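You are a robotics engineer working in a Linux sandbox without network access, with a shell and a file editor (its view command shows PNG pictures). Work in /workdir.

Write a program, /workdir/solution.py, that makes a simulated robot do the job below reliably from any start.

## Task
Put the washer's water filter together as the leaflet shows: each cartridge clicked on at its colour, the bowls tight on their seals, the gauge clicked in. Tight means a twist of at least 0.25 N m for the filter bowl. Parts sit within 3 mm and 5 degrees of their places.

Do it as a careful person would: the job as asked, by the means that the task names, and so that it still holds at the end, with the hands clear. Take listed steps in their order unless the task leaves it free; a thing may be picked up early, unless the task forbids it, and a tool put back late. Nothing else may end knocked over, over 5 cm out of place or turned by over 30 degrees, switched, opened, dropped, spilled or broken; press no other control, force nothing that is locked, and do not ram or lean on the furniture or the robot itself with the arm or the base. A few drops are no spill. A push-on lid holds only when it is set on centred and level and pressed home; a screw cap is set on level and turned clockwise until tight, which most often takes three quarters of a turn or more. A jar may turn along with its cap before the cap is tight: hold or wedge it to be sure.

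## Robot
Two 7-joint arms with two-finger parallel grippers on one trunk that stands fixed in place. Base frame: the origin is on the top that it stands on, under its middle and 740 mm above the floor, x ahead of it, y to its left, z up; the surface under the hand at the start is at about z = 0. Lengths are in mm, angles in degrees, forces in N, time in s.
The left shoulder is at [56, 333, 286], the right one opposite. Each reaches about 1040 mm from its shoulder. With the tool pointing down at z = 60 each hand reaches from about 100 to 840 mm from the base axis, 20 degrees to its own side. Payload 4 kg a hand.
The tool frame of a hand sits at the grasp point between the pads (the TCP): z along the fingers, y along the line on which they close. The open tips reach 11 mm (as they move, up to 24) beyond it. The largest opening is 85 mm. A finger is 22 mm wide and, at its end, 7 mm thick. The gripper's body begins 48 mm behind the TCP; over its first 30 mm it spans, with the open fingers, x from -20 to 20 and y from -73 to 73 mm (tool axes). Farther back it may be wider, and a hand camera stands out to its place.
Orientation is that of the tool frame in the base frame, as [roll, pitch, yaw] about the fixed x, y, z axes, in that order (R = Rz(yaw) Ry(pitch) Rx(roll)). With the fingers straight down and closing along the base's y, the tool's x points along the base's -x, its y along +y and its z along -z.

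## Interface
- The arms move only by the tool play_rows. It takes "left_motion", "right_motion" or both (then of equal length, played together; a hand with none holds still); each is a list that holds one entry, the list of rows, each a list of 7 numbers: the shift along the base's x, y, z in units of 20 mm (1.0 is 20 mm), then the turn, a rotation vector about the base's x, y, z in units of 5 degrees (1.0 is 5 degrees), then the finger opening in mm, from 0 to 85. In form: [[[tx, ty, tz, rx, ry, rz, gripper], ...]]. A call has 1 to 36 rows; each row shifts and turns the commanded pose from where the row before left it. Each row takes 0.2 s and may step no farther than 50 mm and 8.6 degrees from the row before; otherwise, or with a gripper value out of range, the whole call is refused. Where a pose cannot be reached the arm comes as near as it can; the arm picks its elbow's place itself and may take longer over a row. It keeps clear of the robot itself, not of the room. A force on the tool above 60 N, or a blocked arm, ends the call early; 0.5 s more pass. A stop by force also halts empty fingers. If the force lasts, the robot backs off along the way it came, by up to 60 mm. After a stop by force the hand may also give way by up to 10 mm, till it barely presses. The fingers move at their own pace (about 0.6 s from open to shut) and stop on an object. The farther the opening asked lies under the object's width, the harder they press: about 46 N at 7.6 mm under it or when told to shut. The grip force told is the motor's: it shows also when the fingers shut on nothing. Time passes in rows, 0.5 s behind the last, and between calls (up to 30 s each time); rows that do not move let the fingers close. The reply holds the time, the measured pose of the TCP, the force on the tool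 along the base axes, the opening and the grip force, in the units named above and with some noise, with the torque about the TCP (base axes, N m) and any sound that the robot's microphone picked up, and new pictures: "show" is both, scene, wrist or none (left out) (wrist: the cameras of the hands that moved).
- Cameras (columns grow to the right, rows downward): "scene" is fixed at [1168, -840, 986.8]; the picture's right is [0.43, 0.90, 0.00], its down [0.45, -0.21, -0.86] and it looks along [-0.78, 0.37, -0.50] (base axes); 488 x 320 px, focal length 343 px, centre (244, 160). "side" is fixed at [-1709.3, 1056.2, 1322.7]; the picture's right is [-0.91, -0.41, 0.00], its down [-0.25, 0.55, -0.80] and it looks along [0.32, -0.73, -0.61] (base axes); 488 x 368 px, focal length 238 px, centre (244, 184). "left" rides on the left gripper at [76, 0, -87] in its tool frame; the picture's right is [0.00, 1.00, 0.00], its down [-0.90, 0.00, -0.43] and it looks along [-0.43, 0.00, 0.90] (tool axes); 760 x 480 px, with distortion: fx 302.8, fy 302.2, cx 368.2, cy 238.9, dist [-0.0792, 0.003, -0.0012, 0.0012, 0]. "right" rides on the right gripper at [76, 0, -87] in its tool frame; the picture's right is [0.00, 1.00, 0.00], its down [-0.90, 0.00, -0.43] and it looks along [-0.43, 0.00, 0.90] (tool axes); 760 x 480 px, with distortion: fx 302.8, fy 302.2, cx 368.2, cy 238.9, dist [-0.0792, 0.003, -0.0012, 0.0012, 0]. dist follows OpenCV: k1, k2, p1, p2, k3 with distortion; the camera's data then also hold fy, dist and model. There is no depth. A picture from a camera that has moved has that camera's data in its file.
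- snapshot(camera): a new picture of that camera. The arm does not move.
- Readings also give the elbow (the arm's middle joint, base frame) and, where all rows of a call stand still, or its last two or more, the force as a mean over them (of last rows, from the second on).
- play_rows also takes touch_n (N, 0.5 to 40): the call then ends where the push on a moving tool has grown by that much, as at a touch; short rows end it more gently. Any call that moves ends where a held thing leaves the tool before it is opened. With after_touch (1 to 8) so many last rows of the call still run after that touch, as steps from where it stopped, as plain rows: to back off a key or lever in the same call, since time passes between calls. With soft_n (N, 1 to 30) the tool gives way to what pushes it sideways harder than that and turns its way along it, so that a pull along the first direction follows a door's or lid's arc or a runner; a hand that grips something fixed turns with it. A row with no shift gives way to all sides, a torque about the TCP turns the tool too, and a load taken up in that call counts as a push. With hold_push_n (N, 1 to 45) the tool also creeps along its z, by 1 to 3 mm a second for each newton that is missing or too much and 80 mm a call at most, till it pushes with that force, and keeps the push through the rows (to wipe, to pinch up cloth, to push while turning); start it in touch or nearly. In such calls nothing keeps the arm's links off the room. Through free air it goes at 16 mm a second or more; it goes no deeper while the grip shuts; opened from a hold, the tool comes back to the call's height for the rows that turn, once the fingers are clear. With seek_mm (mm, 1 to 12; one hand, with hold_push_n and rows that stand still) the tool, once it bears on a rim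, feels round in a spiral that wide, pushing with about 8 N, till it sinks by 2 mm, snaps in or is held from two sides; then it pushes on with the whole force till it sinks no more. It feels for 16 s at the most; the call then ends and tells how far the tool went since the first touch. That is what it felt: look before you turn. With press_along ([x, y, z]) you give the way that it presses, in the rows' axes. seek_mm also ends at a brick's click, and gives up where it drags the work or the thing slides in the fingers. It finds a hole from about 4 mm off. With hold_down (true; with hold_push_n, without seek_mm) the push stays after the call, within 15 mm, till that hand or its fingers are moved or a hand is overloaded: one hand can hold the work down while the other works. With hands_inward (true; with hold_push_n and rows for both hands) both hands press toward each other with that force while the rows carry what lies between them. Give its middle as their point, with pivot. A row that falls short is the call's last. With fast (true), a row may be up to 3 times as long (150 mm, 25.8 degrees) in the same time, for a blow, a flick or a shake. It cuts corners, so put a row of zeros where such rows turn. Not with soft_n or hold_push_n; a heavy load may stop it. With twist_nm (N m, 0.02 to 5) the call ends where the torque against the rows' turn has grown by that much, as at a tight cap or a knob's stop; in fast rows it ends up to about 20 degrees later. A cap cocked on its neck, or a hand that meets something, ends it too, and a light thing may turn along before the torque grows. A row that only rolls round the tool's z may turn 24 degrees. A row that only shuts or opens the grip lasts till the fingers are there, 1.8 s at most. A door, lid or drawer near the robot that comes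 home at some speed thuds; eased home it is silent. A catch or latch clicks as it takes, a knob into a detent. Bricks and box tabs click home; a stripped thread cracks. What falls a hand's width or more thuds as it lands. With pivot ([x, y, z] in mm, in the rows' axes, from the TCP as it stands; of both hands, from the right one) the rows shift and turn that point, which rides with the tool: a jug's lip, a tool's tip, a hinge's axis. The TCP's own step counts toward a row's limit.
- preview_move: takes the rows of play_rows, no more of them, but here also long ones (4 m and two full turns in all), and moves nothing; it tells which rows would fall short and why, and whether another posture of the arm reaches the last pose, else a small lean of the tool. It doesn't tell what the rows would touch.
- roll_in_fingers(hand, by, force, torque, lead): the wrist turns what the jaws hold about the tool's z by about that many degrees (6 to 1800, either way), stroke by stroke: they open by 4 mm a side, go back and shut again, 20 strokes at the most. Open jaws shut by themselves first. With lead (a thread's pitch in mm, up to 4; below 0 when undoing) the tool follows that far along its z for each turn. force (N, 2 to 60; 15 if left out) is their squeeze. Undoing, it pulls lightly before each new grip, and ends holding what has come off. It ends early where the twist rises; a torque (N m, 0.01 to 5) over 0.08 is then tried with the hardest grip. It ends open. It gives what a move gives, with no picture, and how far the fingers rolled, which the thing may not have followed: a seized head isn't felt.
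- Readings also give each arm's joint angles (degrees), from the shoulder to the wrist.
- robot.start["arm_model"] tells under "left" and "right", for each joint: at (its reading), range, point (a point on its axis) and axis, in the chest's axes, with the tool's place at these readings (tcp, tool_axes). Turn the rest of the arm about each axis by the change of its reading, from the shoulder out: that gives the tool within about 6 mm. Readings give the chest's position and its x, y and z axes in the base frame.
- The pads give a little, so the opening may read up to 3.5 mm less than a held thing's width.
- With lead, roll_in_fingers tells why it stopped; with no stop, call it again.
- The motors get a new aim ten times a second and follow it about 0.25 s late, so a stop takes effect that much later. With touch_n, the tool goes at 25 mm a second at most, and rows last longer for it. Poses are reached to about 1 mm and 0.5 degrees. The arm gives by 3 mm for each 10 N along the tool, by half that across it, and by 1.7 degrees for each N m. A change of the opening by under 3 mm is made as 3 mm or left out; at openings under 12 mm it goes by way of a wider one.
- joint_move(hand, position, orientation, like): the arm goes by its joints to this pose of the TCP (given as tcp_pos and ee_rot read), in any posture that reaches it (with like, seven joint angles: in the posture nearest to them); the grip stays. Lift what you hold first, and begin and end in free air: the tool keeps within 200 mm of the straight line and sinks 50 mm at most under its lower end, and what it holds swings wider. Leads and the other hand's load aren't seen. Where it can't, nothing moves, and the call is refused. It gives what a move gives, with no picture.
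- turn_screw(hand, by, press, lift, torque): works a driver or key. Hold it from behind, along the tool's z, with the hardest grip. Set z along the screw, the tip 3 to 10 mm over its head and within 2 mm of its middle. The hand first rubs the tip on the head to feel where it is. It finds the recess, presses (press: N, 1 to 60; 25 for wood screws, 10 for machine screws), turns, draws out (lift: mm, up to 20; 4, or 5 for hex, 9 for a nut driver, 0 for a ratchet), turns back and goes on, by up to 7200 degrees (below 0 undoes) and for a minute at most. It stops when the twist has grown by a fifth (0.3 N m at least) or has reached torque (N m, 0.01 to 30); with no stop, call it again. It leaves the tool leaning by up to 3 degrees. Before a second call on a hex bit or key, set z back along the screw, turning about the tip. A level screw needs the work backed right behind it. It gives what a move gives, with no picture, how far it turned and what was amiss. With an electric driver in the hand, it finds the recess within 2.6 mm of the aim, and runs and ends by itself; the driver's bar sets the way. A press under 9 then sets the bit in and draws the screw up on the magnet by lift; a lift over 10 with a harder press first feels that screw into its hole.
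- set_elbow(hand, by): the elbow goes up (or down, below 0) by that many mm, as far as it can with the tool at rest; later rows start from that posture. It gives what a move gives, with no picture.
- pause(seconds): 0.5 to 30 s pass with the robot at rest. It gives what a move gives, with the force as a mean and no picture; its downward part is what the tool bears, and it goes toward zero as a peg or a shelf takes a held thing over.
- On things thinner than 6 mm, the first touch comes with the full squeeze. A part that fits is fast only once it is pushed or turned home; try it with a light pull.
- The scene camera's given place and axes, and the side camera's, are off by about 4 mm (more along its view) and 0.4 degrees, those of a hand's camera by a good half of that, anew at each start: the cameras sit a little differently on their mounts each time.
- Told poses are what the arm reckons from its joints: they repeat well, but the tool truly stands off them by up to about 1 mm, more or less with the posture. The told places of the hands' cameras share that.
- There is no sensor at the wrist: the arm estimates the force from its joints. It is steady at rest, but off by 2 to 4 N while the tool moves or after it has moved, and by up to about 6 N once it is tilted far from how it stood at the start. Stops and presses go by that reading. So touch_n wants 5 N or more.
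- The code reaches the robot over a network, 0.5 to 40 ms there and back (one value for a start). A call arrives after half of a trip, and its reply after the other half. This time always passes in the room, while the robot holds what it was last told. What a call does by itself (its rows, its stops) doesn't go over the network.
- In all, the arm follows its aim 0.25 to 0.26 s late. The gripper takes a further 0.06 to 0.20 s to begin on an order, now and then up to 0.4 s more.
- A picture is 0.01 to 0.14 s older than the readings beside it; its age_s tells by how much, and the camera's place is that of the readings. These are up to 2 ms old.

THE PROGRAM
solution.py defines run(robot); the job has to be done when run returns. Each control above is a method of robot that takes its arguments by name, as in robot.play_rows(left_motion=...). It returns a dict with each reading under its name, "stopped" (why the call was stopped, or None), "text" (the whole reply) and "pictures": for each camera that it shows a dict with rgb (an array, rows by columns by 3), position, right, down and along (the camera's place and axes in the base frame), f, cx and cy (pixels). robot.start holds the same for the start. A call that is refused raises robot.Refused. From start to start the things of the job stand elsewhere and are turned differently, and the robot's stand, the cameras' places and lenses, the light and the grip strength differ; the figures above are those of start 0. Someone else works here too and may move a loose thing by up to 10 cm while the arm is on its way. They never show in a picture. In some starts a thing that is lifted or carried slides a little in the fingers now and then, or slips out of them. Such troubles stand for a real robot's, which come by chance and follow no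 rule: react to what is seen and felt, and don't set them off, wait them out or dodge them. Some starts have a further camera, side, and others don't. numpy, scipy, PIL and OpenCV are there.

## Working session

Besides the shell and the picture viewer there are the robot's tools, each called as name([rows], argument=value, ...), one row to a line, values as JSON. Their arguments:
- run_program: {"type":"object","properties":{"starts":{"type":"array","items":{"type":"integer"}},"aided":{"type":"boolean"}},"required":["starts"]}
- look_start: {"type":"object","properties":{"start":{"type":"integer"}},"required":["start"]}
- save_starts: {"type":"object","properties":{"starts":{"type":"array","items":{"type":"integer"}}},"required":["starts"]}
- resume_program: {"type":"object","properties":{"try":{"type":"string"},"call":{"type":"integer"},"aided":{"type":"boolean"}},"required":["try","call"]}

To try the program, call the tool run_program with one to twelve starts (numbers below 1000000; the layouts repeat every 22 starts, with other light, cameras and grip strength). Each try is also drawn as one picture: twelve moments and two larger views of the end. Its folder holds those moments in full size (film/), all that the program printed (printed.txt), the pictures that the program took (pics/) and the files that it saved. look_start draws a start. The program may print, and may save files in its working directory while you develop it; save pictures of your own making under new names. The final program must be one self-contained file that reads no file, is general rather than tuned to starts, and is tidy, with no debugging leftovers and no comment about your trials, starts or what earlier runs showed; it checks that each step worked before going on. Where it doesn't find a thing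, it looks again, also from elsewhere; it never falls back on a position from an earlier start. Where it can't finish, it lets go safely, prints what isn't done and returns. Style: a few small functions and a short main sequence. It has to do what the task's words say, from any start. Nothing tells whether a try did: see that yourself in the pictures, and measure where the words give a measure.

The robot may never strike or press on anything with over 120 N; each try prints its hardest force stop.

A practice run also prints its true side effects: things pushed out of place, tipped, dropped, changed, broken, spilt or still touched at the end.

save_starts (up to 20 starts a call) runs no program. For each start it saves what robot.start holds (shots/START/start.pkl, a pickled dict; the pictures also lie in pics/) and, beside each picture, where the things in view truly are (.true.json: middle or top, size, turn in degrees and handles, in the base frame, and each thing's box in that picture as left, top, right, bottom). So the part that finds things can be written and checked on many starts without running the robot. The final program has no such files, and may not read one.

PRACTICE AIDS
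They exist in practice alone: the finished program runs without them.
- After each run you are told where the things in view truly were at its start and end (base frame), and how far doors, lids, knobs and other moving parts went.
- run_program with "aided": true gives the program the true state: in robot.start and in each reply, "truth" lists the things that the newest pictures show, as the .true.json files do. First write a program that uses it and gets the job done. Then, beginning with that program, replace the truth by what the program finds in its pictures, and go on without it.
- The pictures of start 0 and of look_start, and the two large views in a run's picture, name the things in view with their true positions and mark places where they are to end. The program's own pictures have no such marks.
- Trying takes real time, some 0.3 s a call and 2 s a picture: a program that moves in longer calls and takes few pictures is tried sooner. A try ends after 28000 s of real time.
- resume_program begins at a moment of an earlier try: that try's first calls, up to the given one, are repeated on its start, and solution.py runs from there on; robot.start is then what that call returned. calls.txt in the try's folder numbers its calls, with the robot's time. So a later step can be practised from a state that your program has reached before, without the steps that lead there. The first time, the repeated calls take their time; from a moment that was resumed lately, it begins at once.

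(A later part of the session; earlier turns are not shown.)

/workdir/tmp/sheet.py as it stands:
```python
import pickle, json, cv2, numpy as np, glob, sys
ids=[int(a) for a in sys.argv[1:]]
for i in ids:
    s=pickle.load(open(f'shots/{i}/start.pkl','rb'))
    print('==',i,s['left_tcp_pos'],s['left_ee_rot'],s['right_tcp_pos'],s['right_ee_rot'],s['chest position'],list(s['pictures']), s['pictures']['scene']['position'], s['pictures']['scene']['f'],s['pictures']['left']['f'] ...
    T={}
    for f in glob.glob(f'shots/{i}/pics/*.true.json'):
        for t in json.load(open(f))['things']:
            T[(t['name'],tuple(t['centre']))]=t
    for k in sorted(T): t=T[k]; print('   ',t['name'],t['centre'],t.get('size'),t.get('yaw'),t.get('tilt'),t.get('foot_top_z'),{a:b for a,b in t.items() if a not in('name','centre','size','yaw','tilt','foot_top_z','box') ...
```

run_program(starts=[0], aided=true)

```text
start 0: the program ran to its end; ended at 29 s after 32 calls; force stops 0; side effects: none; picture: runs/002_start0/film.png
truly, at the start (base frame, mm): filter head middle [197.0, -90.0, 30.0], turned -55.0 degrees; seal ring middle [254.0, 263.0, 19.0], turned -91.0 degrees; seal ring middle [253.0, 191.0, 19.0], turned -91.0 degrees; seal ring middle [253.0, 119.0, 19.0], turned -91.0 degrees; sediment cartridge middle [377.0, 186.0, 24.0], turned 144.0 degrees; filter bowl middle [302.0, -308.0, 35.0], turned 163.0 degrees; carbon cartridge middle [395.0, 331.0, 16.0], turned 86.0 degrees; filter bowl middle [314.0, -429.0, 35.0], turned 26.0 degrees; resin cartridge middle [343.0, 122.0, 47.0], turned -91.0 degrees; filter bowl middle [228.0, -399.0, 35.0], turned -113.0 degrees; pressure gauge middle [210.0, -285.0, 25.0], turned 88.0 degrees; filter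 leaflet middle [562.0, 5.0, 133.0], turned -92.0 degrees; seal board middle [298.0, 191.0, 9.0], turned -91.0 degrees
truly, at the end (base frame, mm): filter head middle [197.0, -90.0, 30.0], turned -55.0 degrees; seal ring middle [254.0, 263.0, 19.0], turned -91.0 degrees; seal ring middle [253.0, 191.0, 19.0], turned -91.0 degrees; seal ring middle [253.0, 119.0, 19.0], turned -91.0 degrees; sediment cartridge middle [377.0, 186.0, 24.0], turned 144.0 degrees; filter bowl middle [302.0, -308.0, 35.0], turned 163.0 degrees; carbon cartridge middle [395.0, 331.0, 16.0], turned 86.0 degrees; filter bowl middle [314.0, -429.0, 35.0], turned 26.0 degrees; resin cartridge middle [343.0, 122.0, 47.0], turned -91.0 degrees; filter bowl middle [228.0, -399.0, 35.0], turned -113.0 degrees; pressure gauge middle [210.0, -285.0, 25.0], turned 88.0 degrees; seal board middle [298.0, 191.0, 9.0], turned -91.0 degrees; bowl board middle [280.0, -370.0, 11.0], turned -89.0 degrees; filter leaflet middle [562.0, 5.0, 133.0], turned -92.0 degrees; blue shorts middle [539.0, -449.0, 33.0], its own corners (two of the hem, then the upper outer ends) [[493.0, -439.0, 1.0], [502.0, -569.0, 1.0], [607.0, -567.0, 6.0], [632.0, -419.0, 2.0]], the middle of its top edge [559.0, -525.0, 1.0], 18% lying open; folded red shorts middle [168.0, -108.0, -166.0], turned -89.0 degrees
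4.0, 90.0], 'yaw': -113.0, 'tilt': 90, 'foot_top_z': [8.0, 62.0]}, {'name': 'pressure gauge', 'centre': [210.0, -285.0, 25.0], 'size': [38.0, 38.0, 33.0], 'yaw': 88.0, 'tilt': 0, 'foot_top_z': [8.0, 41.0]}, {'name': 'seal board', 'centre': [298.0, 191.0, 9.0], 'size': [210.0, 180.0, 17.0], 'yaw': -91.0, 'tilt': 0, 'foot_top_z': [0.0, 17.0]}, {'name': 'bowl board', 'centre': [280.0, -370.0, 11.0], 'size': [200.0, 180.0, 22.0], 'yaw': -89.0, 'tilt': 0, 'foot_top_z': [0.0, 22.0]}, {'name': 'filter leaflet', 'centre': [562.0, 5.0, 133.0], 'size': [420.0, 193.0, 265.0], 'yaw': -92.0, 'tilt': 0, 'foot_top_z': [0.0, 265.0]}, {'name': 'blue shorts', 'centre': [539.0, -449.0, 33.0], 'corners': [[446.0, -375.0, 34.0], [501.0, -599.0, 2.0], [620.0, -573.0, 3.0], [593.0, -344.0, 1.0]], 'top_z': 115.0, 'own_corners': [[493.0, -439.0, 1.0], [502.0, -569.0, 1.0], [607.0, -567.0, 6.0], [632.0, -419.0, 2.0]], 'lies_open': 0.18, 'neck': [559.0, -525.0, 1.0]}, {'name': 'folded red shorts', 'centre': [168.0, -108.0, -166.0], 'size': [317.0, 278.0, 16.0], 'yaw': -89.0, 'tilt': 0, 'foot_top_z': [-174.0, -158.0]}], 'pictures': {'left': {'position': array([197.9, 201. , 156.2]), 'right': array([ 0.0016,  1.    , -0.0044]), 'down': array([0.8138, 0.0013, 0.5811]), 'along': array([ 0.5811, -0.0045, -0.8138]), 'f': 302.8, 'cx': 368.2, 'cy': 238.9, 'fy': 302.2, 'dist': array([-0.0792,  0.003 , -0.0012,  0.0012,  0.    ]), 'model': 'radial', 'age_s': 0.056, 'rgb': array([[[ 28,  38,  58],
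        [ 28,  39,  58],
        [ 30,  40,  58],
        ...,
        [ 99, 104, 106],
        [ 99, 104, 106],
        [ 98, 103, 104]],

       [[ 28,  40,  58],
        [ 27,  39,  58],
        [ 28,  40,  58],
        ...,
        [ 97, 104, 105],
        [ 97, 104, 105],
        [ 97, 105, 104]],

       [[ 28,  40,  58],
        [ 29,  41,  60],
        [ 28,  40,  59],
        ...,
        [ 98, 103, 104],
        [ 98, 103, 104],
        [ 97, 103, 104]],

       ...,

       [[235, 222, 209],
        [233, 220, 207],
        [216, 204, 191],
        ...,
        [135, 119, 106],
        [134, 118, 104],
        [133, 116, 102]],

       [[236, 222, 209],
        [235, 221, 208],
        [227, 214, 201],
        ...,
        [135, 119, 105],
        [135, 119, 104],
        [135, 118, 104]],

       [[237, 223, 210],
        [235, 222, 208],
        [234, 220, 207],
        ...,
        [134, 117, 103],
        [134, 117, 104],
        [135, 118, 103]]], shape=(480, 760, 3), dtype=uint8)}}}
```

```bash
cd /workdir; ls -R runs/002_start0; cat runs/002_start0/calls.txt; grep -v truth runs/002_start0/printed.txt | cut -c1-200 | head -80
```

```text
runs/002_start0:
calls.txt
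film
film.png
pics
printed.txt
solution.py

runs/002_start0/film:
00_0s.png
01_0s.png
02_5s.png
03_5s.png
04_12s.png
05_12s.png
06_19s.png
07_19s.png
08_24s.png
09_24s.png
10_29s.png
11_29s.png

runs/002_start0/pics:
000_left.json
000_left.png
000_right.json
000_right.png
000_scene.json
000_scene.png
000_side.json
000_side.png
003_right.json
003_right.png
006_right.json
006_right.png
008_right.json
008_right.png
010_right.json
010_right.png
012_right.json
012_right.png
014_right.json
014_right.png
017_right.json
017_right.png
019_right.json
019_right.png
021_right.json
021_right.png
024_right.json
024_right.png
026_right.json
026_right.png
028_right.json
028_right.png
032_left.json
032_left.png
034_left.json
034_left.png
036_left.json
036_left.png
1 1.7 s play_rows
2 3.7 s play_rows
3 3.7 s snapshot
4 5.1 s play_rows
5 5.1 s snapshot
6 6.2 s play_rows
7 6.3 s snapshot
8 7.4 s play_rows
9 7.4 s snapshot
10 8.7 s play_rows
11 8.7 s snapshot
12 10.0 s play_rows
13 10.0 s snapshot
14 12.0 s play_rows
15 12.0 s snapshot
16 13.5 s play_rows
17 13.5 s snapshot
18 15.3 s play_rows
19 15.4 s snapshot
20 19.5 s play_rows
21 19.5 s snapshot
22 20.8 s play_rows
23 20.9 s snapshot
24 22.2 s play_rows
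25 22.2 s snapshot
26 24.5 s play_rows
27 26.6 s play_rows
28 26.6 s snapshot
29 27.9 s play_rows
30 27.9 s snapshot
31 29.4 s play_rows
32 29.4 s snapshot
[{'name': 'filter head', 'centre': [197.0, -90.0, 30.0], 'size': [276.0, 140.0, 60.0], 'yaw': -55.0, 'tilt': 0, 'foot_top_z': [0.0, 60.0]}, {'name': 'seal ring', 'centre': [254.0, 263.0, 19.0], 'size'
time_s: 1.7
left_tcp_pos: [349.5, 449.8, 300.0]
left_ee_rot: [-179.9, 0.0, -179.9]
left_contact_force: [1.7, 0.1, 0.2]
left_ft_torque: [-0.07, 0.15, 0.04]
left_width: 85.2
left_gripper_force: 0.1
left_joint angles: [-86.9, 35.6, -102.4, 104.4, 34.7, 85.3, 158.5]
left_elbow: [60.0, 569.9, 631.9]
right_tcp_pos: [451.8, -86.0, 321.1]
right_ee_rot: [-180.0, 0.0, -180.0]
right_contact_force: [0.1, 0.1, -0.2]
right_ft_torque: [-0.01, 0.01, 0.01]
right_width: 85.2
right_gripper_force: 0.1
right_joint angles: [15.7, 23.1, -24.9, 77.1, 9.6, 81.9, 139.8]
right_elbow: [218.1, -291.9, 674.0]
left joints allow a turn about the tool's z of: [50.0, -360.0]
chest position: [-0.0, -0.0, 285.8]
chest axes: [[1.0, 0.0001, 0.0], [-0.0001, 1.0, 0.0], [0.0, 0.0, 1.0]]
want [350, 450, 300]
time_s: 3.7
left_tcp_pos: [349.9, 449.4, 300.0]
left_ee_rot: [180.0, -0.1, -179.9]
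left_contact_force: [1.6, 0.1, 0.2]
left_ft_torque: [-0.07, 0.13, 0.04]
left_width: 85.2
left_gripper_force: 0.0
left_joint angles: [-86.7, 35.5, -102.2, 104.4, 34.7, 85.3, 158.4]
left_elbow: [61.2, 569.1, 632.1]
right_tcp_pos: [419.6, -94.5, 200.0]
right_ee_rot: [179.9, 35.0, 179.8]
right_contact_force: [-0.7, -0.2, 0.3]
right_ft_torque: [-0.17, -0.26, 0.16]
right_width: 85.2
right_gripper_force: 0.1
right_joint angles: [44.3, 13.7, -9.2, 126.7, 63.0, 33.3, 74.5]
right_elbow: [134.0, -264.9, 694.9]
right joints allow a turn about the tool's z of: [360.0, -100.0]
chest position: [-0.0, -0.0, 285.8]
chest axes: [[1.0, 0.0, 0.0], [0.0, 1.0, 0.0], [0.0, 0.0, 1.0]]
want [420, -95.0, 200]
time_s: 5.1
left_tcp_pos: [349.9, 449.6, 300.0]
left_ee_rot: [180.0, -0.1, -179.9]
left_contact_force: [1.6, 0.1, 0.2]
left_ft_torque: [-0.08, 0.13, 0.04]
left_width: 85.2
left_gripper_force: 0.1
left_joint angles: [-86.7, 35.5, -102.2, 104.4, 34.7, 85.3, 158.4]
left_elbow: [61.1, 570.1, 632.0]
right_tcp_pos: [419.4, 5.3, 199.7]
right_ee_rot: [-179.8, 34.8, -179.7]
right_contact_force: [0.3, -0.8, 0.4]
right_ft_torque: [0.16, 0.12, 0.22]
right_width: 85.2
right_gripper_force: 0.0
right_joint angles: [51.1, 23.0, -13.4, 112.2, 57.7, 43.7, 74.6]
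right_elbow: [167.0, -206.1, 674.0]
right joints allow a turn about the tool's z of: [330.0, -110.0]
chest position: [-0.0, -0.0, 285.8]
chest axes: [[1.0, 0.0, 0.0], [0.0, 1.0, 0.0], [0.0, 0.0, 1.0]]
want [420, 5.0, 200]
time_s: 6.2
left_tcp_pos: [350.4, 449.9, 300.0]
left_ee_rot: [180.0, -0.1, -179.9]
left_contact_force: [0.6, 0.4, -0.4]
left_ft_torque: [-0.16, 0.02, 0.0]
left_width: 85.2
left_gripper_force: 0.2
left_joint angles: [-86.6, 35.5, -102.1, 104.3, 34.7, 85.4, 158.4]
left_elbow: [61.1, 570.1, 632.0]
right_tcp_pos: [420.2, 104.5, 199.6]
right_ee_rot: [-179.9, 35.3, -179.9]
right_contact_force: [-1.1, -0.2, -1.9]
right_ft_torque: [0.02, -0.22, -0.05]
right_width: 85.2
right_gripper_force: 0.1
right_joint angles: [57.2, 32.9, -15.3, 95.3, 54.8, 53.2, 76.2]
```

```bash
cd /workdir; cat > tmp/mont.py <<'E'
import sys, cv2, numpy as np
# usage: mont.py out cols scale rot files...
out,cols,sc,rot=sys.argv[1],int(sys.argv[2]),float(sys.argv[3]),int(sys.argv[4])
ims=[]
for f in sys.argv[5:]:
    im=cv2.imread(f)
    if rot: im=im[::-1,::-1].copy()
    im=cv2.resize(im,None,fx=sc,fy=sc,interpolation=cv2.INTER_CUBIC if sc>1 else cv2.INTER_AREA)
    cv2.putText(im,'/'.join(f.split('/')[-3::2])[-32:],(4,14),0,0.5,(0,255,255),1)
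    ims.append(im)
H=max(i.shape[0] for i in ims);W=max(i.shape[1] for i in ims)
ims=[cv2.copyMakeBorder(i,0,H-i.shape[0],0,W-i.shape[1],0) for i in ims]
while len(ims)%cols: ims.append(np.zeros_like(ims[0]))
cv2.imwrite(out,np.vstack([np.hstack(ims[i:i+cols]) for i in range(0,len(ims),cols)]))
E
P=runs/002_start0/pics; python3 tmp/mont.py tmp/a.png 2 1 1 $P/003_right.png $P/006_right.png $P/008_right.png $P/010_right.png $P/012_right.png $P/014_right.png;  python3 tmp/mont.py tmp/b.png 2 1 1 $P/017_right.png $P/019_right.png $P/021_right.png $P/024_right.png $P/026_right.png $P/028_right.png; python3 tmp/mont.py tmp/c.png 2 1 1 $P/03*_left.png
```

```text
(no output)
```

View /workdir/tmp/a.png

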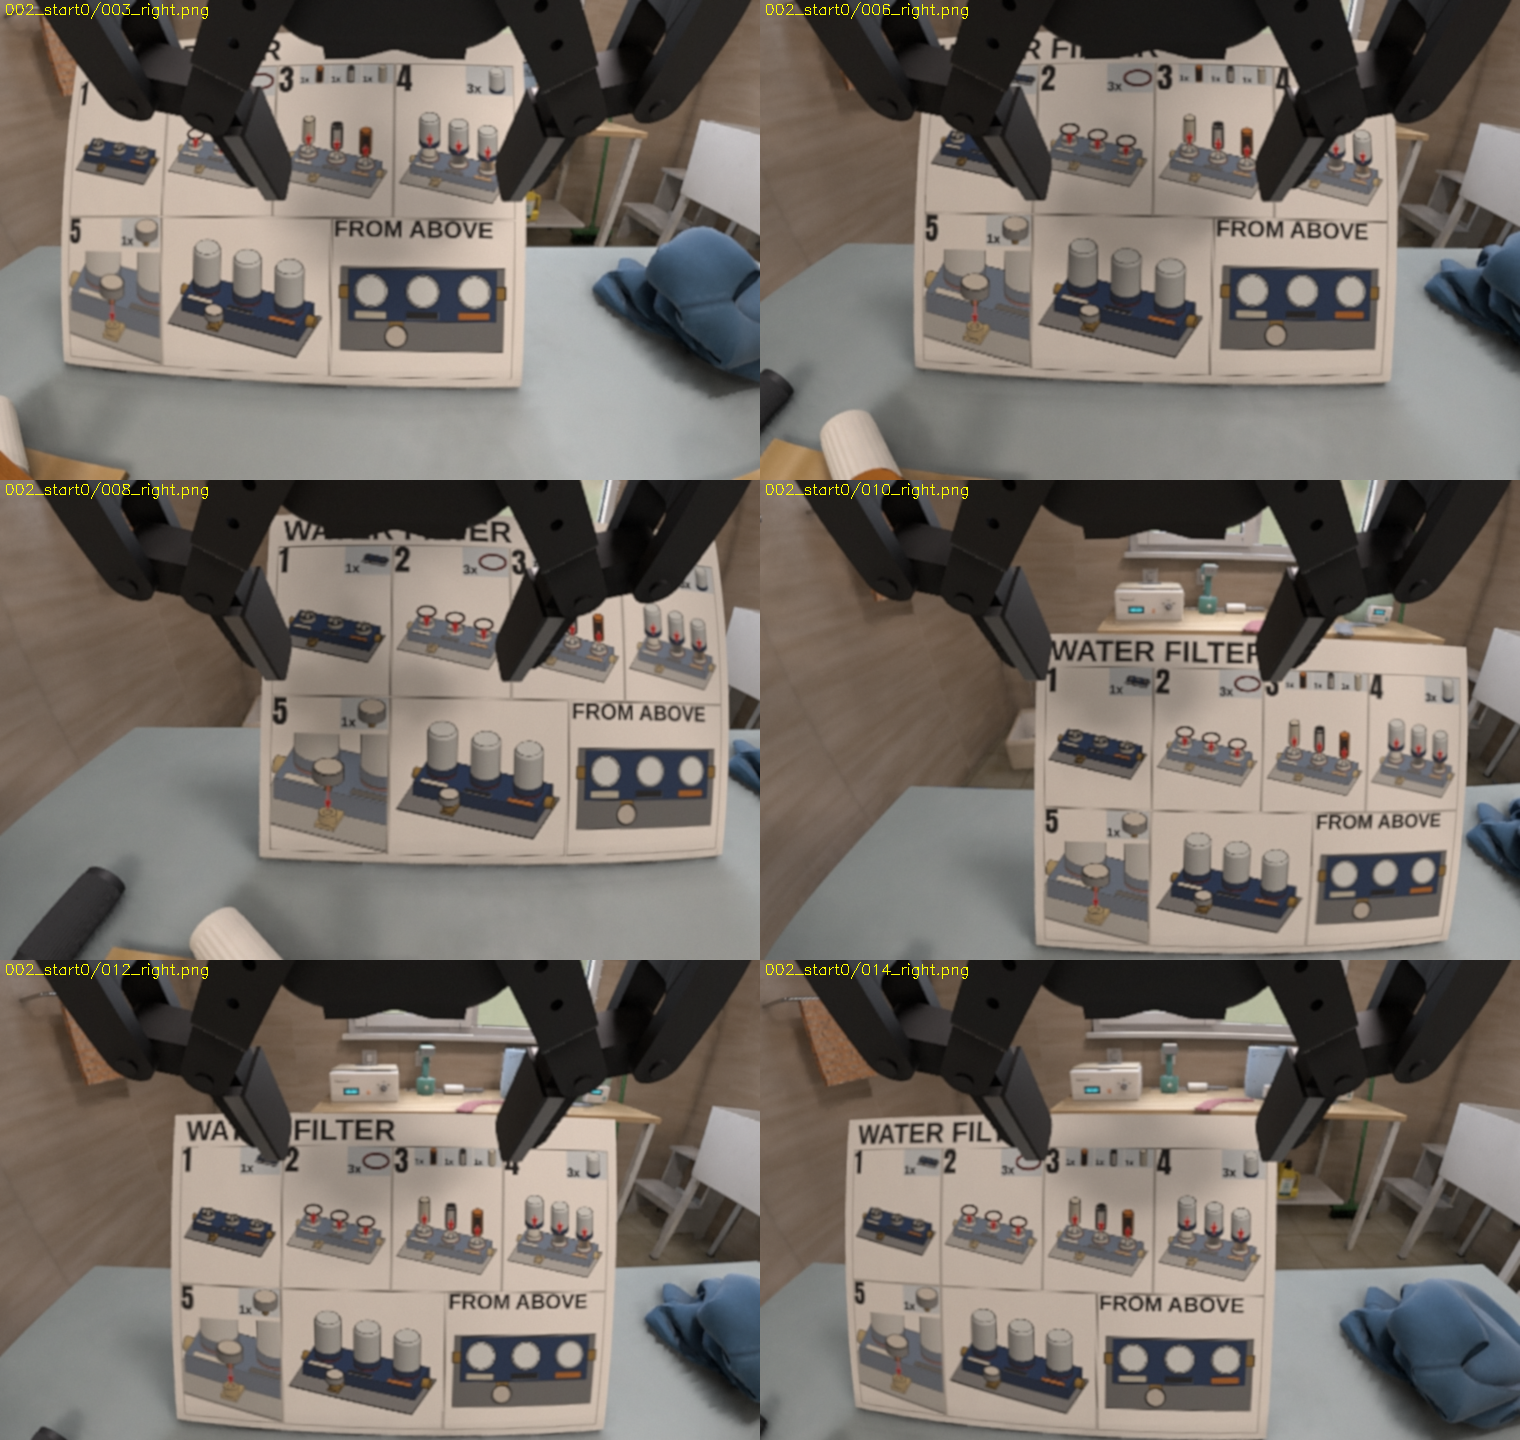

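View /workdir/tmp/b.png

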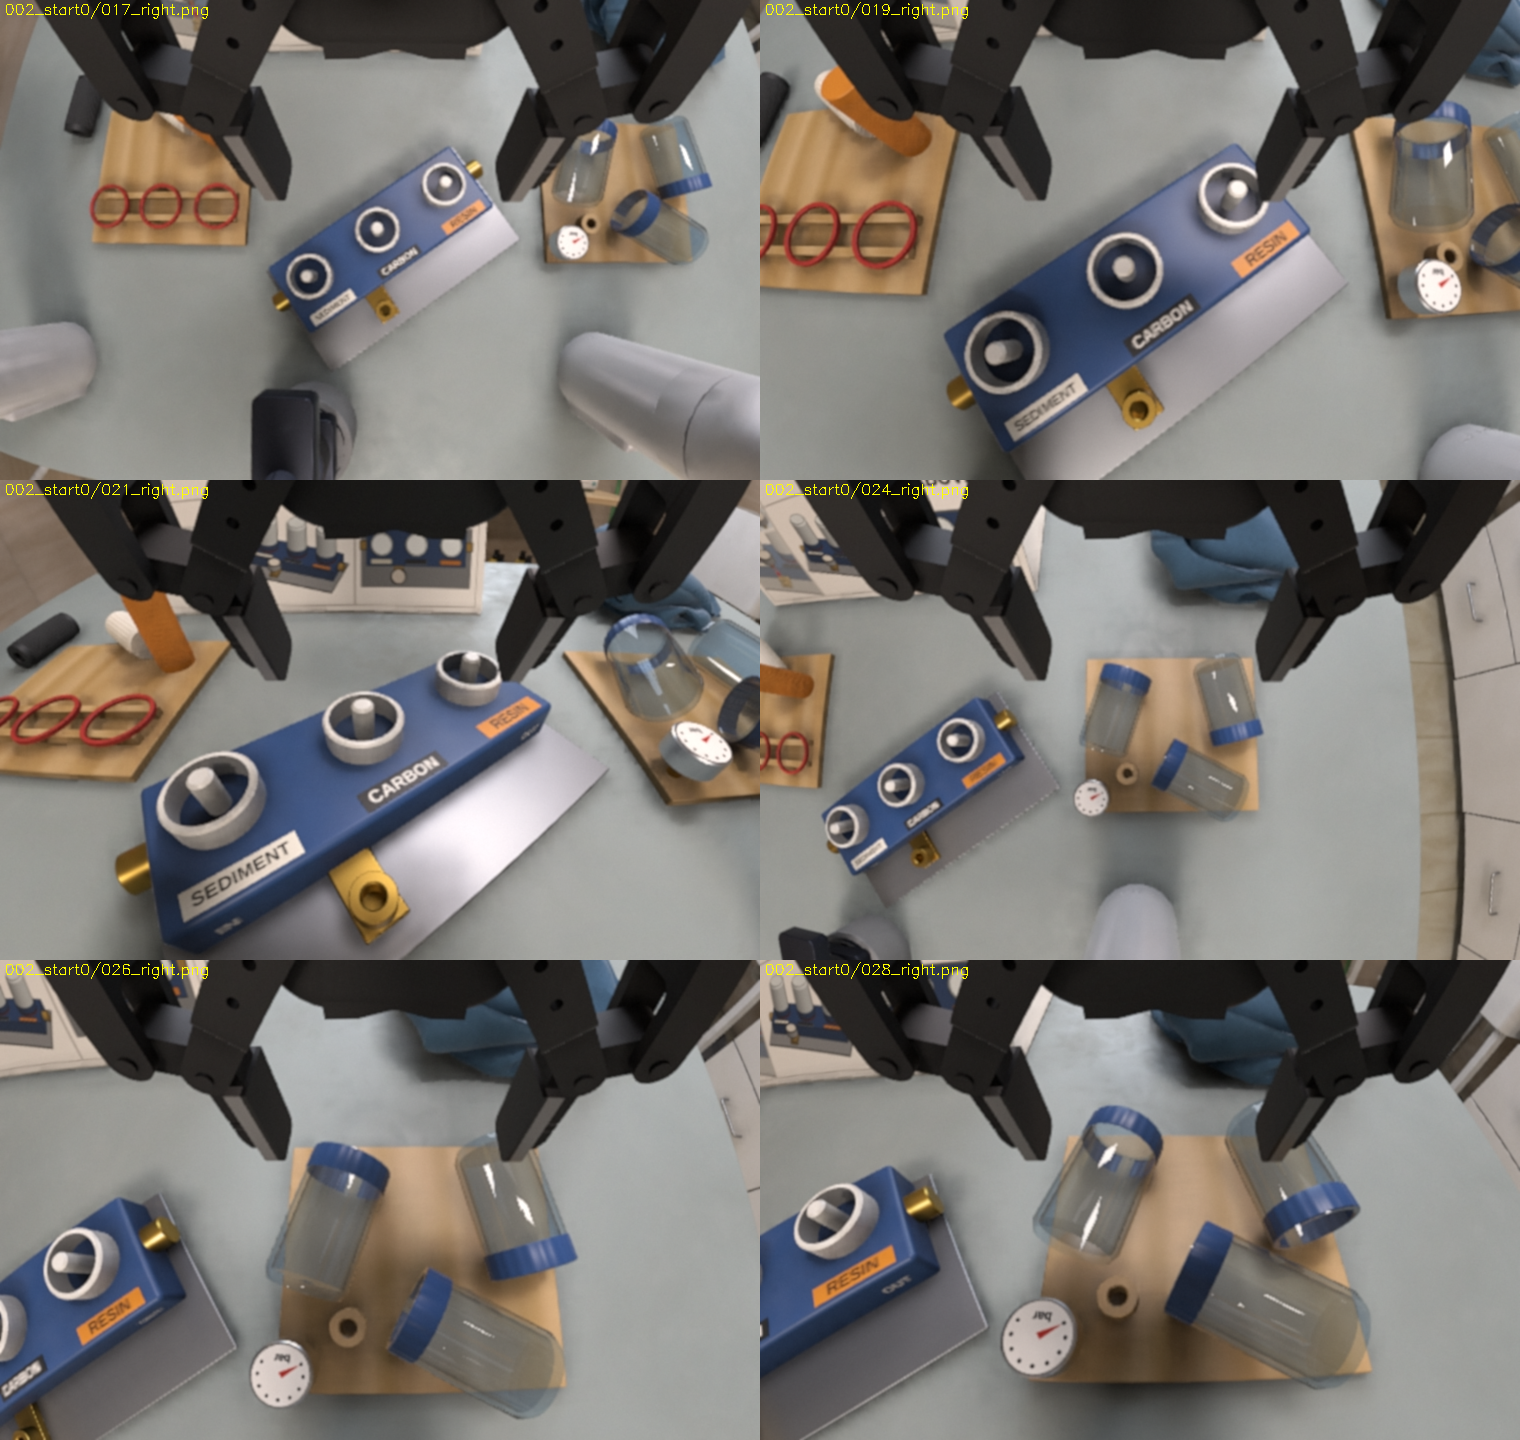

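View /workdir/tmp/c.png

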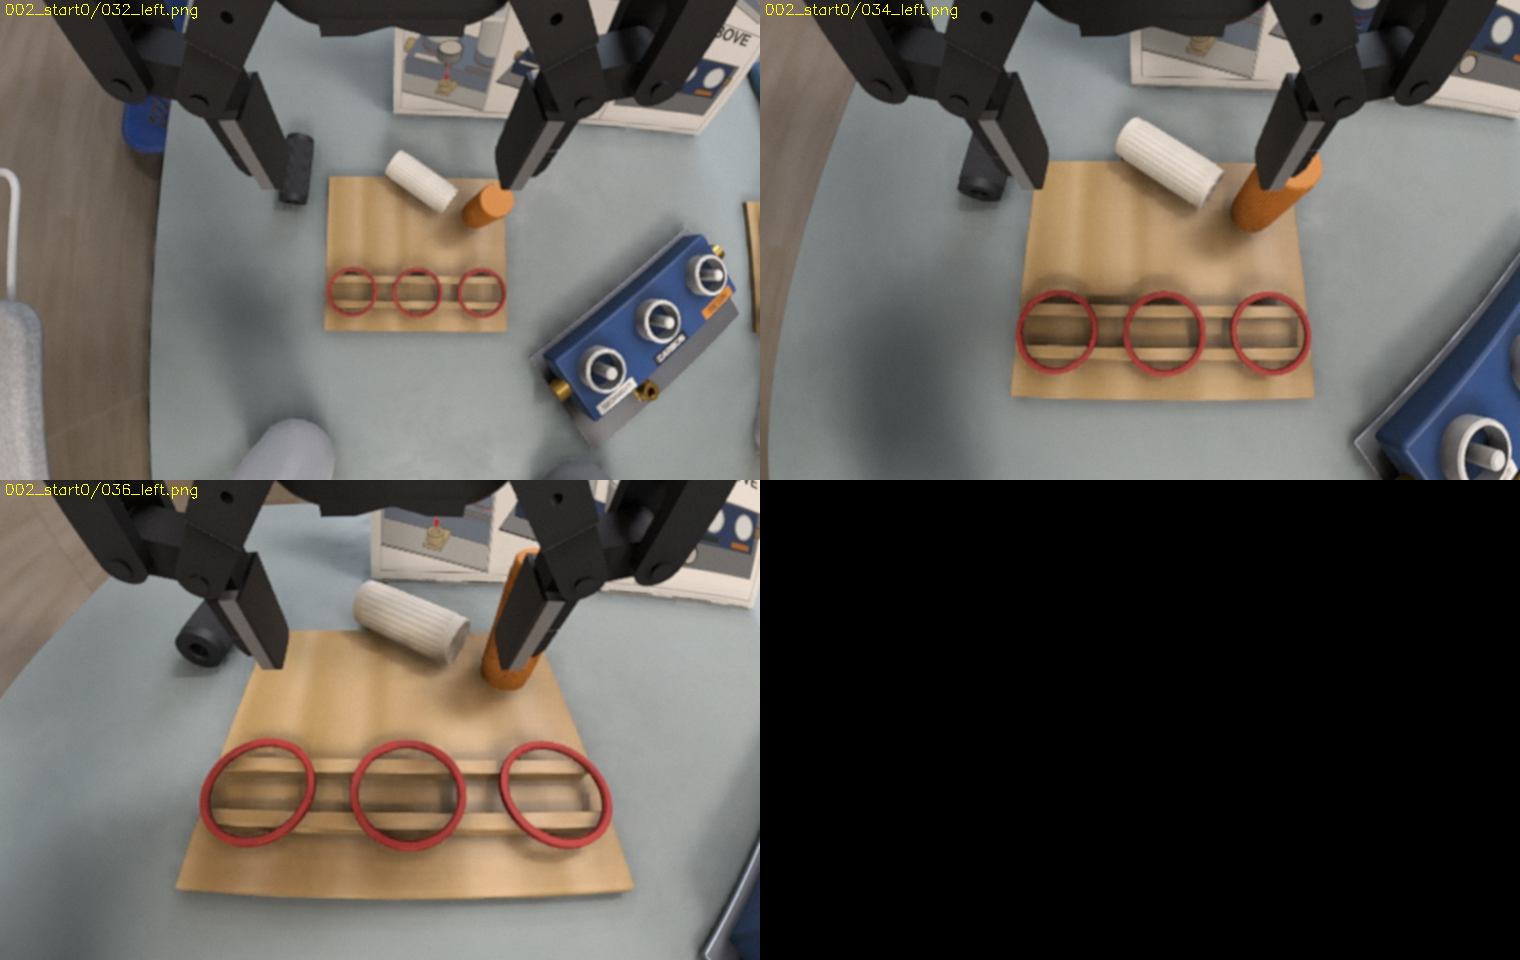

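```bash
cd /workdir; cat > tmp/crop.py <<'E'
import sys, cv2, numpy as np
# usage: crop.py out scale  file x0 y0 x1 y1 ...   (coordinates in the picture turned by 180)
out,sc=sys.argv[1],float(sys.argv[2]); a=sys.argv[3:]; ims=[]
for i in range(0,len(a),5):
    im=cv2.imread(a[i])[::-1,::-1]; x0,y0,x1,y1=map(int,a[i+1:i+5])
    ims.append(cv2.resize(im[y0:y1,x0:x1],None,fx=sc,fy=sc,interpolation=cv2.INTER_CUBIC))
H=max(i.shape[0] for i in ims);W=max(i.shape[1] for i in ims)
ims=[cv2.copyMakeBorder(i,0,H-i.shape[0],0,W-i.shape[1],0) for i in ims]
cols=max(1,1600//W)
while len(ims)%cols and len(ims)>cols: ims.append(np.zeros_like(ims[0]))
cv2.imwrite(out,np.vstack([np.hstack(ims[i:i+cols]) for i in range(0,len(ims),cols)]))
E
P=runs/002_start0/pics; python3 tmp/crop.py tmp/a.png 3.5 $P/021_right.png 110 250 330 420 $P/021_right.png 280 320 500 480 $P/003_right.png 270 60 490 220 $P/003_right.png 60 210 280 370 
python3 - <<'E'
import pickle, cv2, numpy as np
ims=[]
for i in range(11):
    s=pickle.load(open(f'shots/{i}/start.pkl','rb'))
    ims.append(cv2.resize(s['pictures']['right']['rgb'][::-1,::-1,::-1][140:],None,fx=.68,fy=.68,interpolation=cv2.INTER_AREA))
ims.append(np.zeros_like(ims[0]))
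cv2.imwrite('tmp/b.png',np.vstack([np.hstack(ims[i:i+3]) for i in range(0,12,3)]))
E
```

```text
(no output)
```

View /workdir/tmp/a.png

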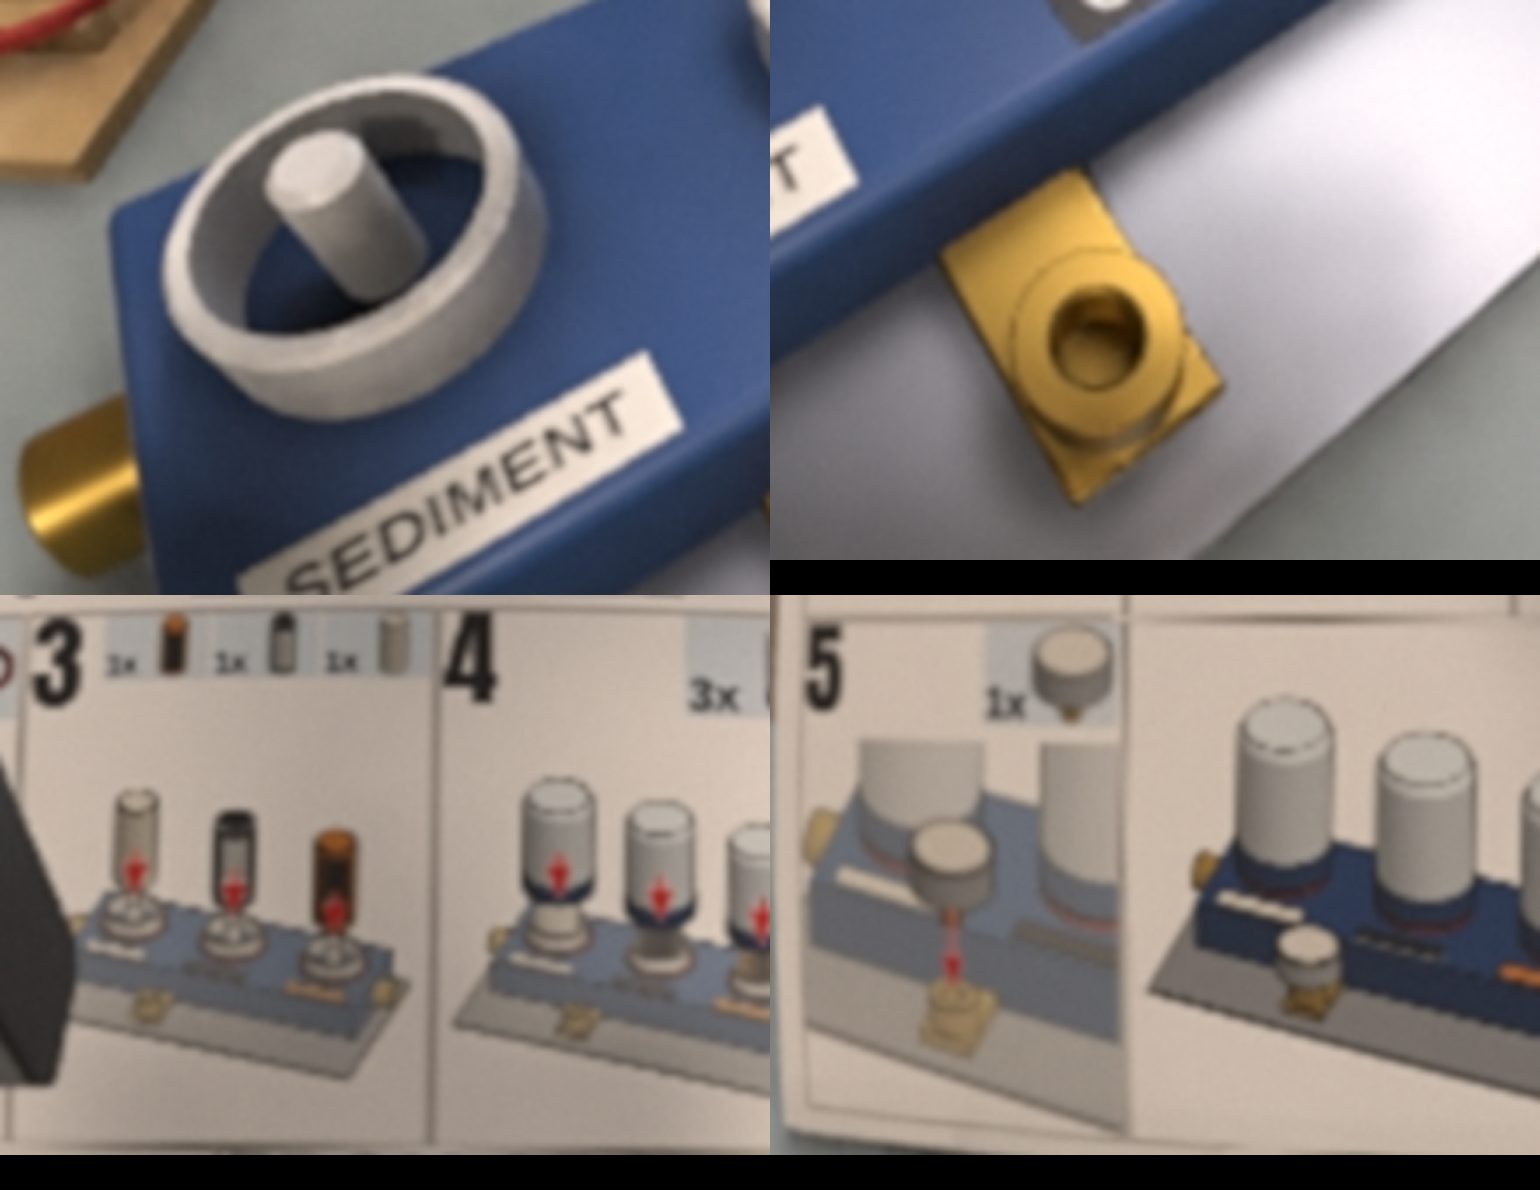

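View /workdir/tmp/b.png

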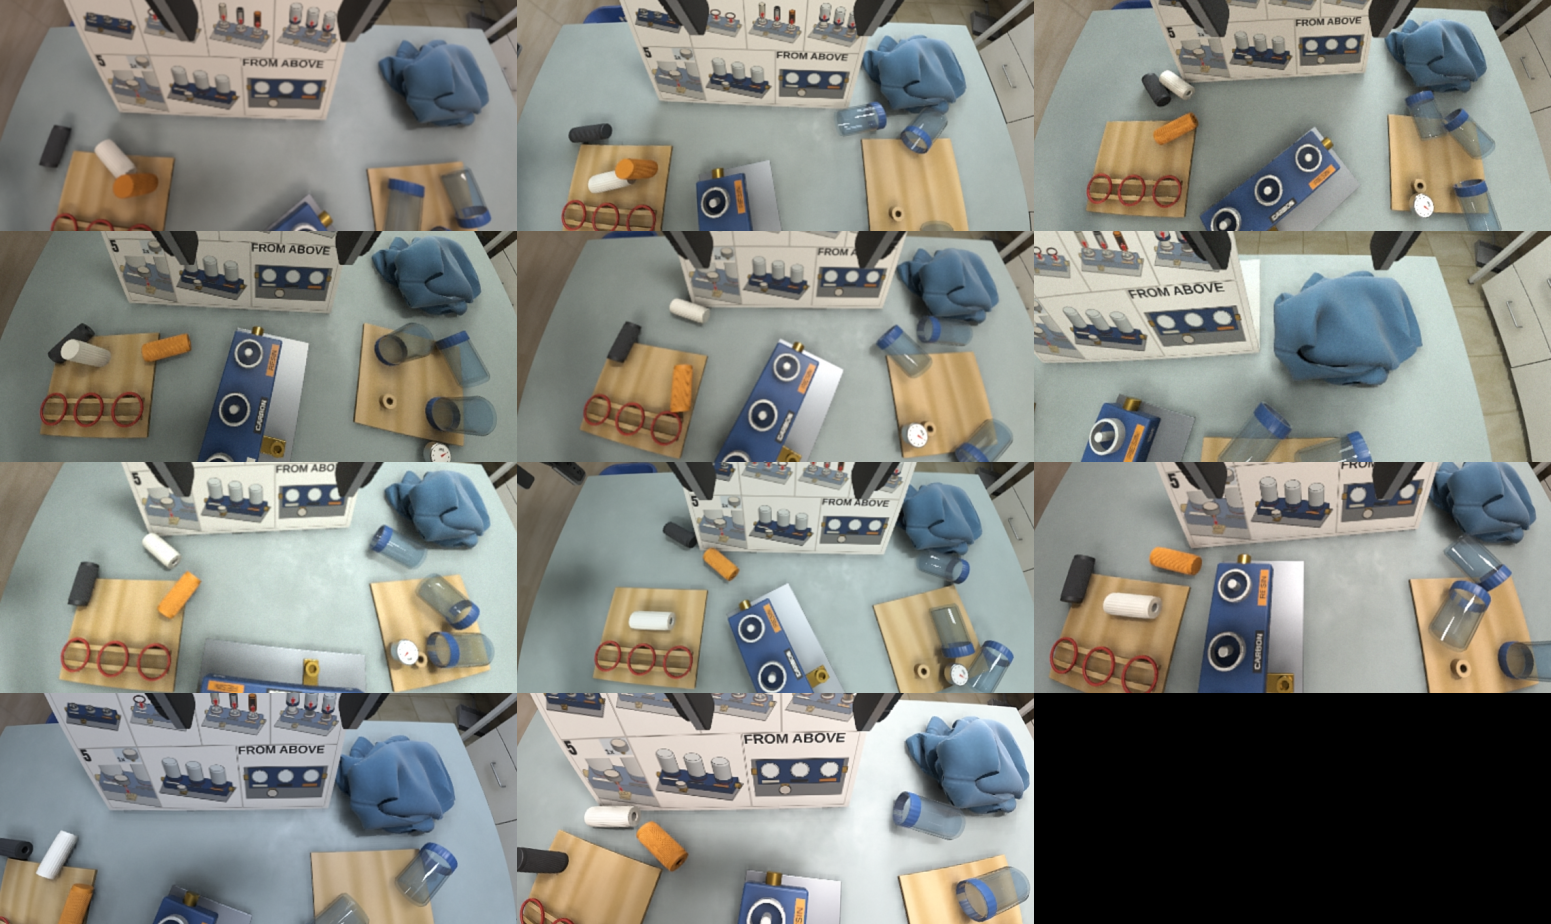

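```bash
cd /workdir; cat > tmp/camlib.py <<'E'
import json, cv2, numpy as np
def load(f):
    p=json.load(open(f.replace('.png','.json')))
    p={k:(np.array(v) if isinstance(v,list) else v) for k,v in p.items()}
    p['rgb']=cv2.imread(f)[:,:,::-1].copy()
    return p
def axes(p):
    u,_,v=np.linalg.svd(np.array([p['right'],p['down'],p['along']])); return u@v
def proj(p,X):
    X=np.asarray(X,float); c=(X-p['position'])@axes(p).T
    x,y=c[...,0]/c[...,2],c[...,1]/c[...,2]
    k1,k2,p1,p2,k3=p['dist']; r=x*x+y*y; g=1+k1*r+k2*r*r
    return np.stack([p['f']*(x*g+2*p1*x*y+p2*(r+2*x*x))+p['cx'],p['fy']*(y*g+p1*(r+2*y*y)+2*p2*x*y)+p['cy']],-1)
def ray(p,uv):
    K=np.array([[p['f'],0,p['cx']],[0,p['fy'],p['cy']],[0,0,1]])
    n=cv2.undistortPointsIter(np.array(uv,float).reshape(-1,1,2),K,p['dist'],None,None,(3,30,1e-9)).reshape(-1,2)
    d=np.c_[n,np.ones(len(n))]@axes(p); return d/np.linalg.norm(d,axis=1,keepdims=True)
def ortho(p,z,c,yaw,half,res):
    a=np.radians(yaw); ex=np.array([np.cos(a),np.sin(a),0]); ey=np.array([-np.sin(a),np.cos(a),0])
    u=np.arange(-half[0],half[0]+1e-6,res); v=np.arange(half[1],-half[1]-1e-6,-res)
    X=np.array([c[0],c[1],z])+u[None,:,None]*ex+v[:,None,None]*ey
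    m=proj(p,X).astype(np.float32)
    return cv2.remap(p['rgb'],m[...,0],m[...,1],cv2.INTER_CUBIC)
E
python3 - <<'E'
import sys; sys.path.insert(0,'tmp')
from camlib import *
P='runs/002_start0/pics/'
rows=[]
for z,f in ((54,'019_right'),(54,'021_right'),(36,'019_right'),(36,'021_right')):
    p=load(P+f+'.png'); im=ortho(p,z,(197,-90),-55,(150,80),0.4)[:,:,::-1].copy()
    for x in range(-140,141,20): cv2.line(im,(int((x+150)/.4),0),(int((x+150)/.4),399),(0,255,0) if x else (0,0,255),1)
    for y in range(-60,61,20): cv2.line(im,(0,int((80-y)/.4)),(750,int((80-y)/.4)),(0,255,0) if y else (0,0,255),1)
    rows.append(im)
cv2.imwrite('tmp/a.png',np.vstack([np.hstack(rows[:2]),np.hstack(rows[2:])]))
E
```

```text
(no output)
```

View /workdir/tmp/a.png

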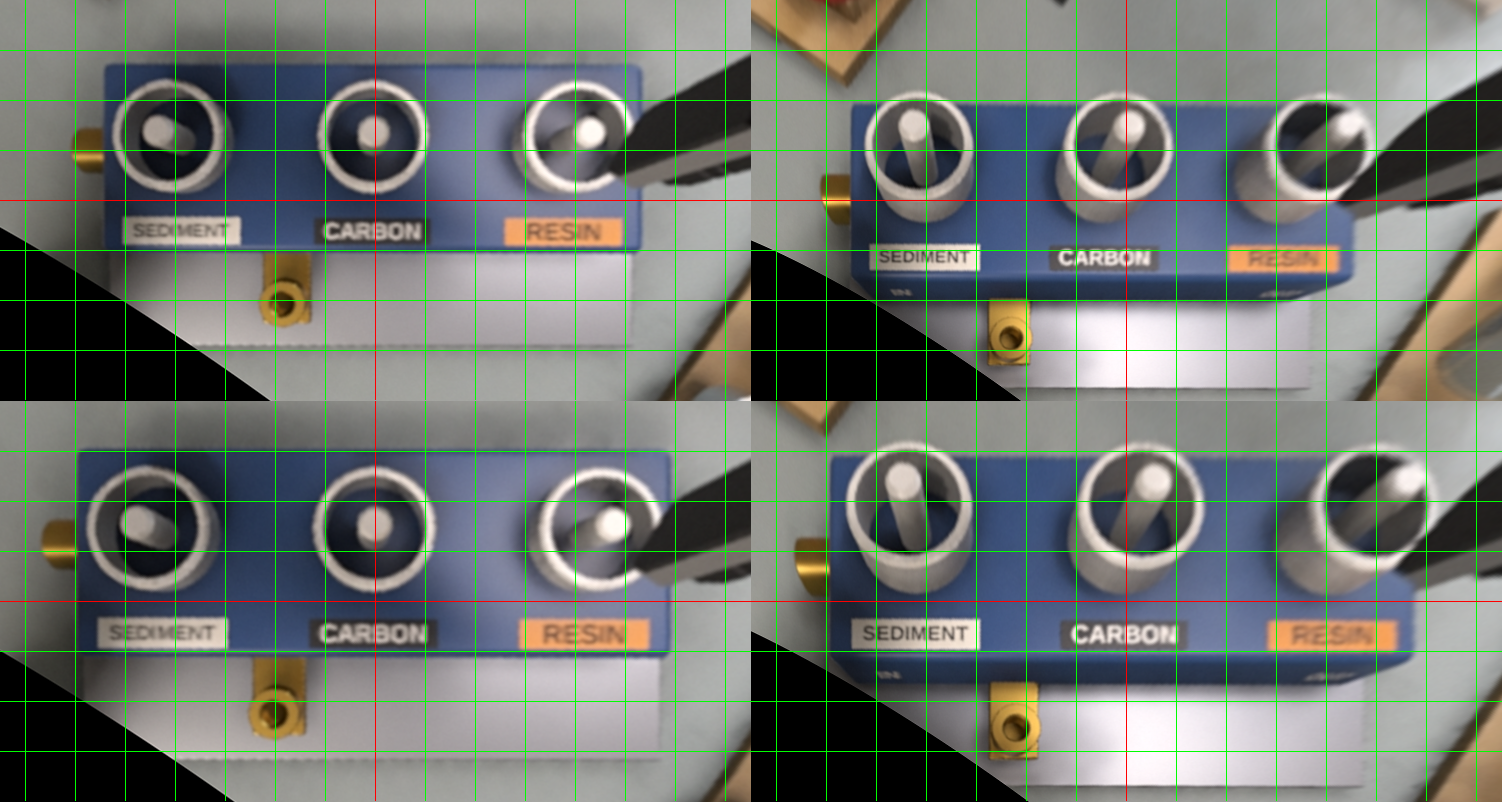

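```bash
cd /workdir; mkdir -p src exp
cat > exp/base.py <<'E'
import numpy as np, pickle
from scipy.spatial.transform import Rotation as Rot
np.set_printoptions(precision=2,suppress=True,linewidth=200)
DOWN = np.diag([-1.0, 1.0, -1.0])
def rz(a): return Rot.from_euler('z', a, degrees=True).as_matrix()
def ry(a): return Rot.from_euler('y', a, degrees=True).as_matrix()
def rx(a): return Rot.from_euler('x', a, degrees=True).as_matrix()
S={}
def pose(h):
    r=S['r']
    return np.array(r[h+'_tcp_pos'],float), Rot.from_euler('xyz', r[h+'_ee_rot'], degrees=True).as_matrix()
def log(tag,h,r):
    S['r']=r
    extra=[l for l in r['text'].split('\n') if not l.startswith(('left_','right_','chest','time_s','truth')) and 'joints allow' not in l]
    print(tag,h,'t',r['time_s'],'p',r[h+'_tcp_pos'],r[h+'_ee_rot'],'F',r[h+'_contact_force'],'T',r[h+'_ft_torque'],'w',r[h+'_width'],r[h+'_gripper_force'],'q',r[h+'_joint angles'],'stop',r['stopped'],extra)
    return r
def go(h,p=None,R=None,w=None,step=35,d=None,still=0,tag='go',**k):
    p0,R0=pose(h)
    if w is None: w=S.get(h+'w',85)
    S[h+'w']=w
    if p is None: p=p0+(0 if d is None else np.array(d))
    if R is None: R=R0
    d=np.array(p)-p0; v=Rot.from_matrix(R@R0.T).as_rotvec(degrees=True)
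    n=int(max(1,np.ceil(np.linalg.norm(d)/step),np.ceil(np.linalg.norm(v)/8)))
    row=[float(x) for x in list(d/n/20)+list(v/n/5)+[w]]
    return log(tag+' '+str(np.round(p,1)),h,S['robot'].play_rows(**{h+'_motion':[[row]*n+[[0]*6+[w]]*still]},**k))
def stay(h,n=3,w=None,tag='stay',**k):
    if w is None: w=S.get(h+'w',85)
    S[h+'w']=w
    return log(tag,h,S['robot'].play_rows(**{h+'_motion':[[[0]*6+[w]]*n]},**k))
def snap(h):
    r=S['robot'].snapshot(camera=h); return r
def begin(robot):
    S['robot']=robot; S['r']=robot.start
E
cat exp/base.py - > solution.py <<'E'
def run(robot):
    begin(robot)
    H=np.array([269,-25.])
    c=H+rz(-13)[:2,:2]@[0,10]
    go('left',[400,450,300],DOWN)
    for yaw in (0,60,120,180,90,-30,-90,-150):
        R=rz(yaw)@DOWN
        p=np.r_[c,170]-R[:,0]*-25
        if yaw==-30: go('right',None,rz(30)@DOWN)
        go('right',p,R); snap('right')
    go('right',None,rz(-90)@DOWN)
    go('right',[350,-100,250],DOWN)
    # the left camera looks at the right gripper and the mast
    R=rz(-90)@ry(-50)@DOWN
    go('left',[350,200,300],R); snap('left')
    go('right',[350,-100,200],rz(90)@DOWN); snap('left')
    go('right',[350,-100,200],rz(90)@DOWN,w=30,still=3); snap('left')
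    go('right',[350,-100,200],rz(0)@DOWN,w=55,still=3); snap('left')
    go('left',[300,300,330],rz(-135)@ry(-50)@DOWN); snap('left')
    go('right',[400,-300,300],DOWN,w=85)
    go('left',[250,300,330],rz(-135)@ry(-70)@DOWN); snap('left')
    go('left',[400,100,330],rz(-165)@ry(-50)@DOWN); snap('left')
    print(robot.preview_move(right_motion=[[[-10,0,-13,0,0,0,85]]]))
    print(robot.preview_move(right_motion=[[[1,0,0,0,0,0,85]]]))
    for like in ([15.7, 23.1, -24.9, 77.1, 9.6, 81.9, 139.8],[60,30,60,90,-30,80,0],[-20,30,-60,90,30,80,100]):
        try: log('jm','right',robot.joint_move(hand='right',position=[400,-250,300],orientation=[180,0,180],like=like))
        except robot.Refused as e: print('refused',e)
        stay('right',10)
        go('right',d=[0,0,-100]); go('right',d=[0,0,100])
E
```

```text
(no output)
```

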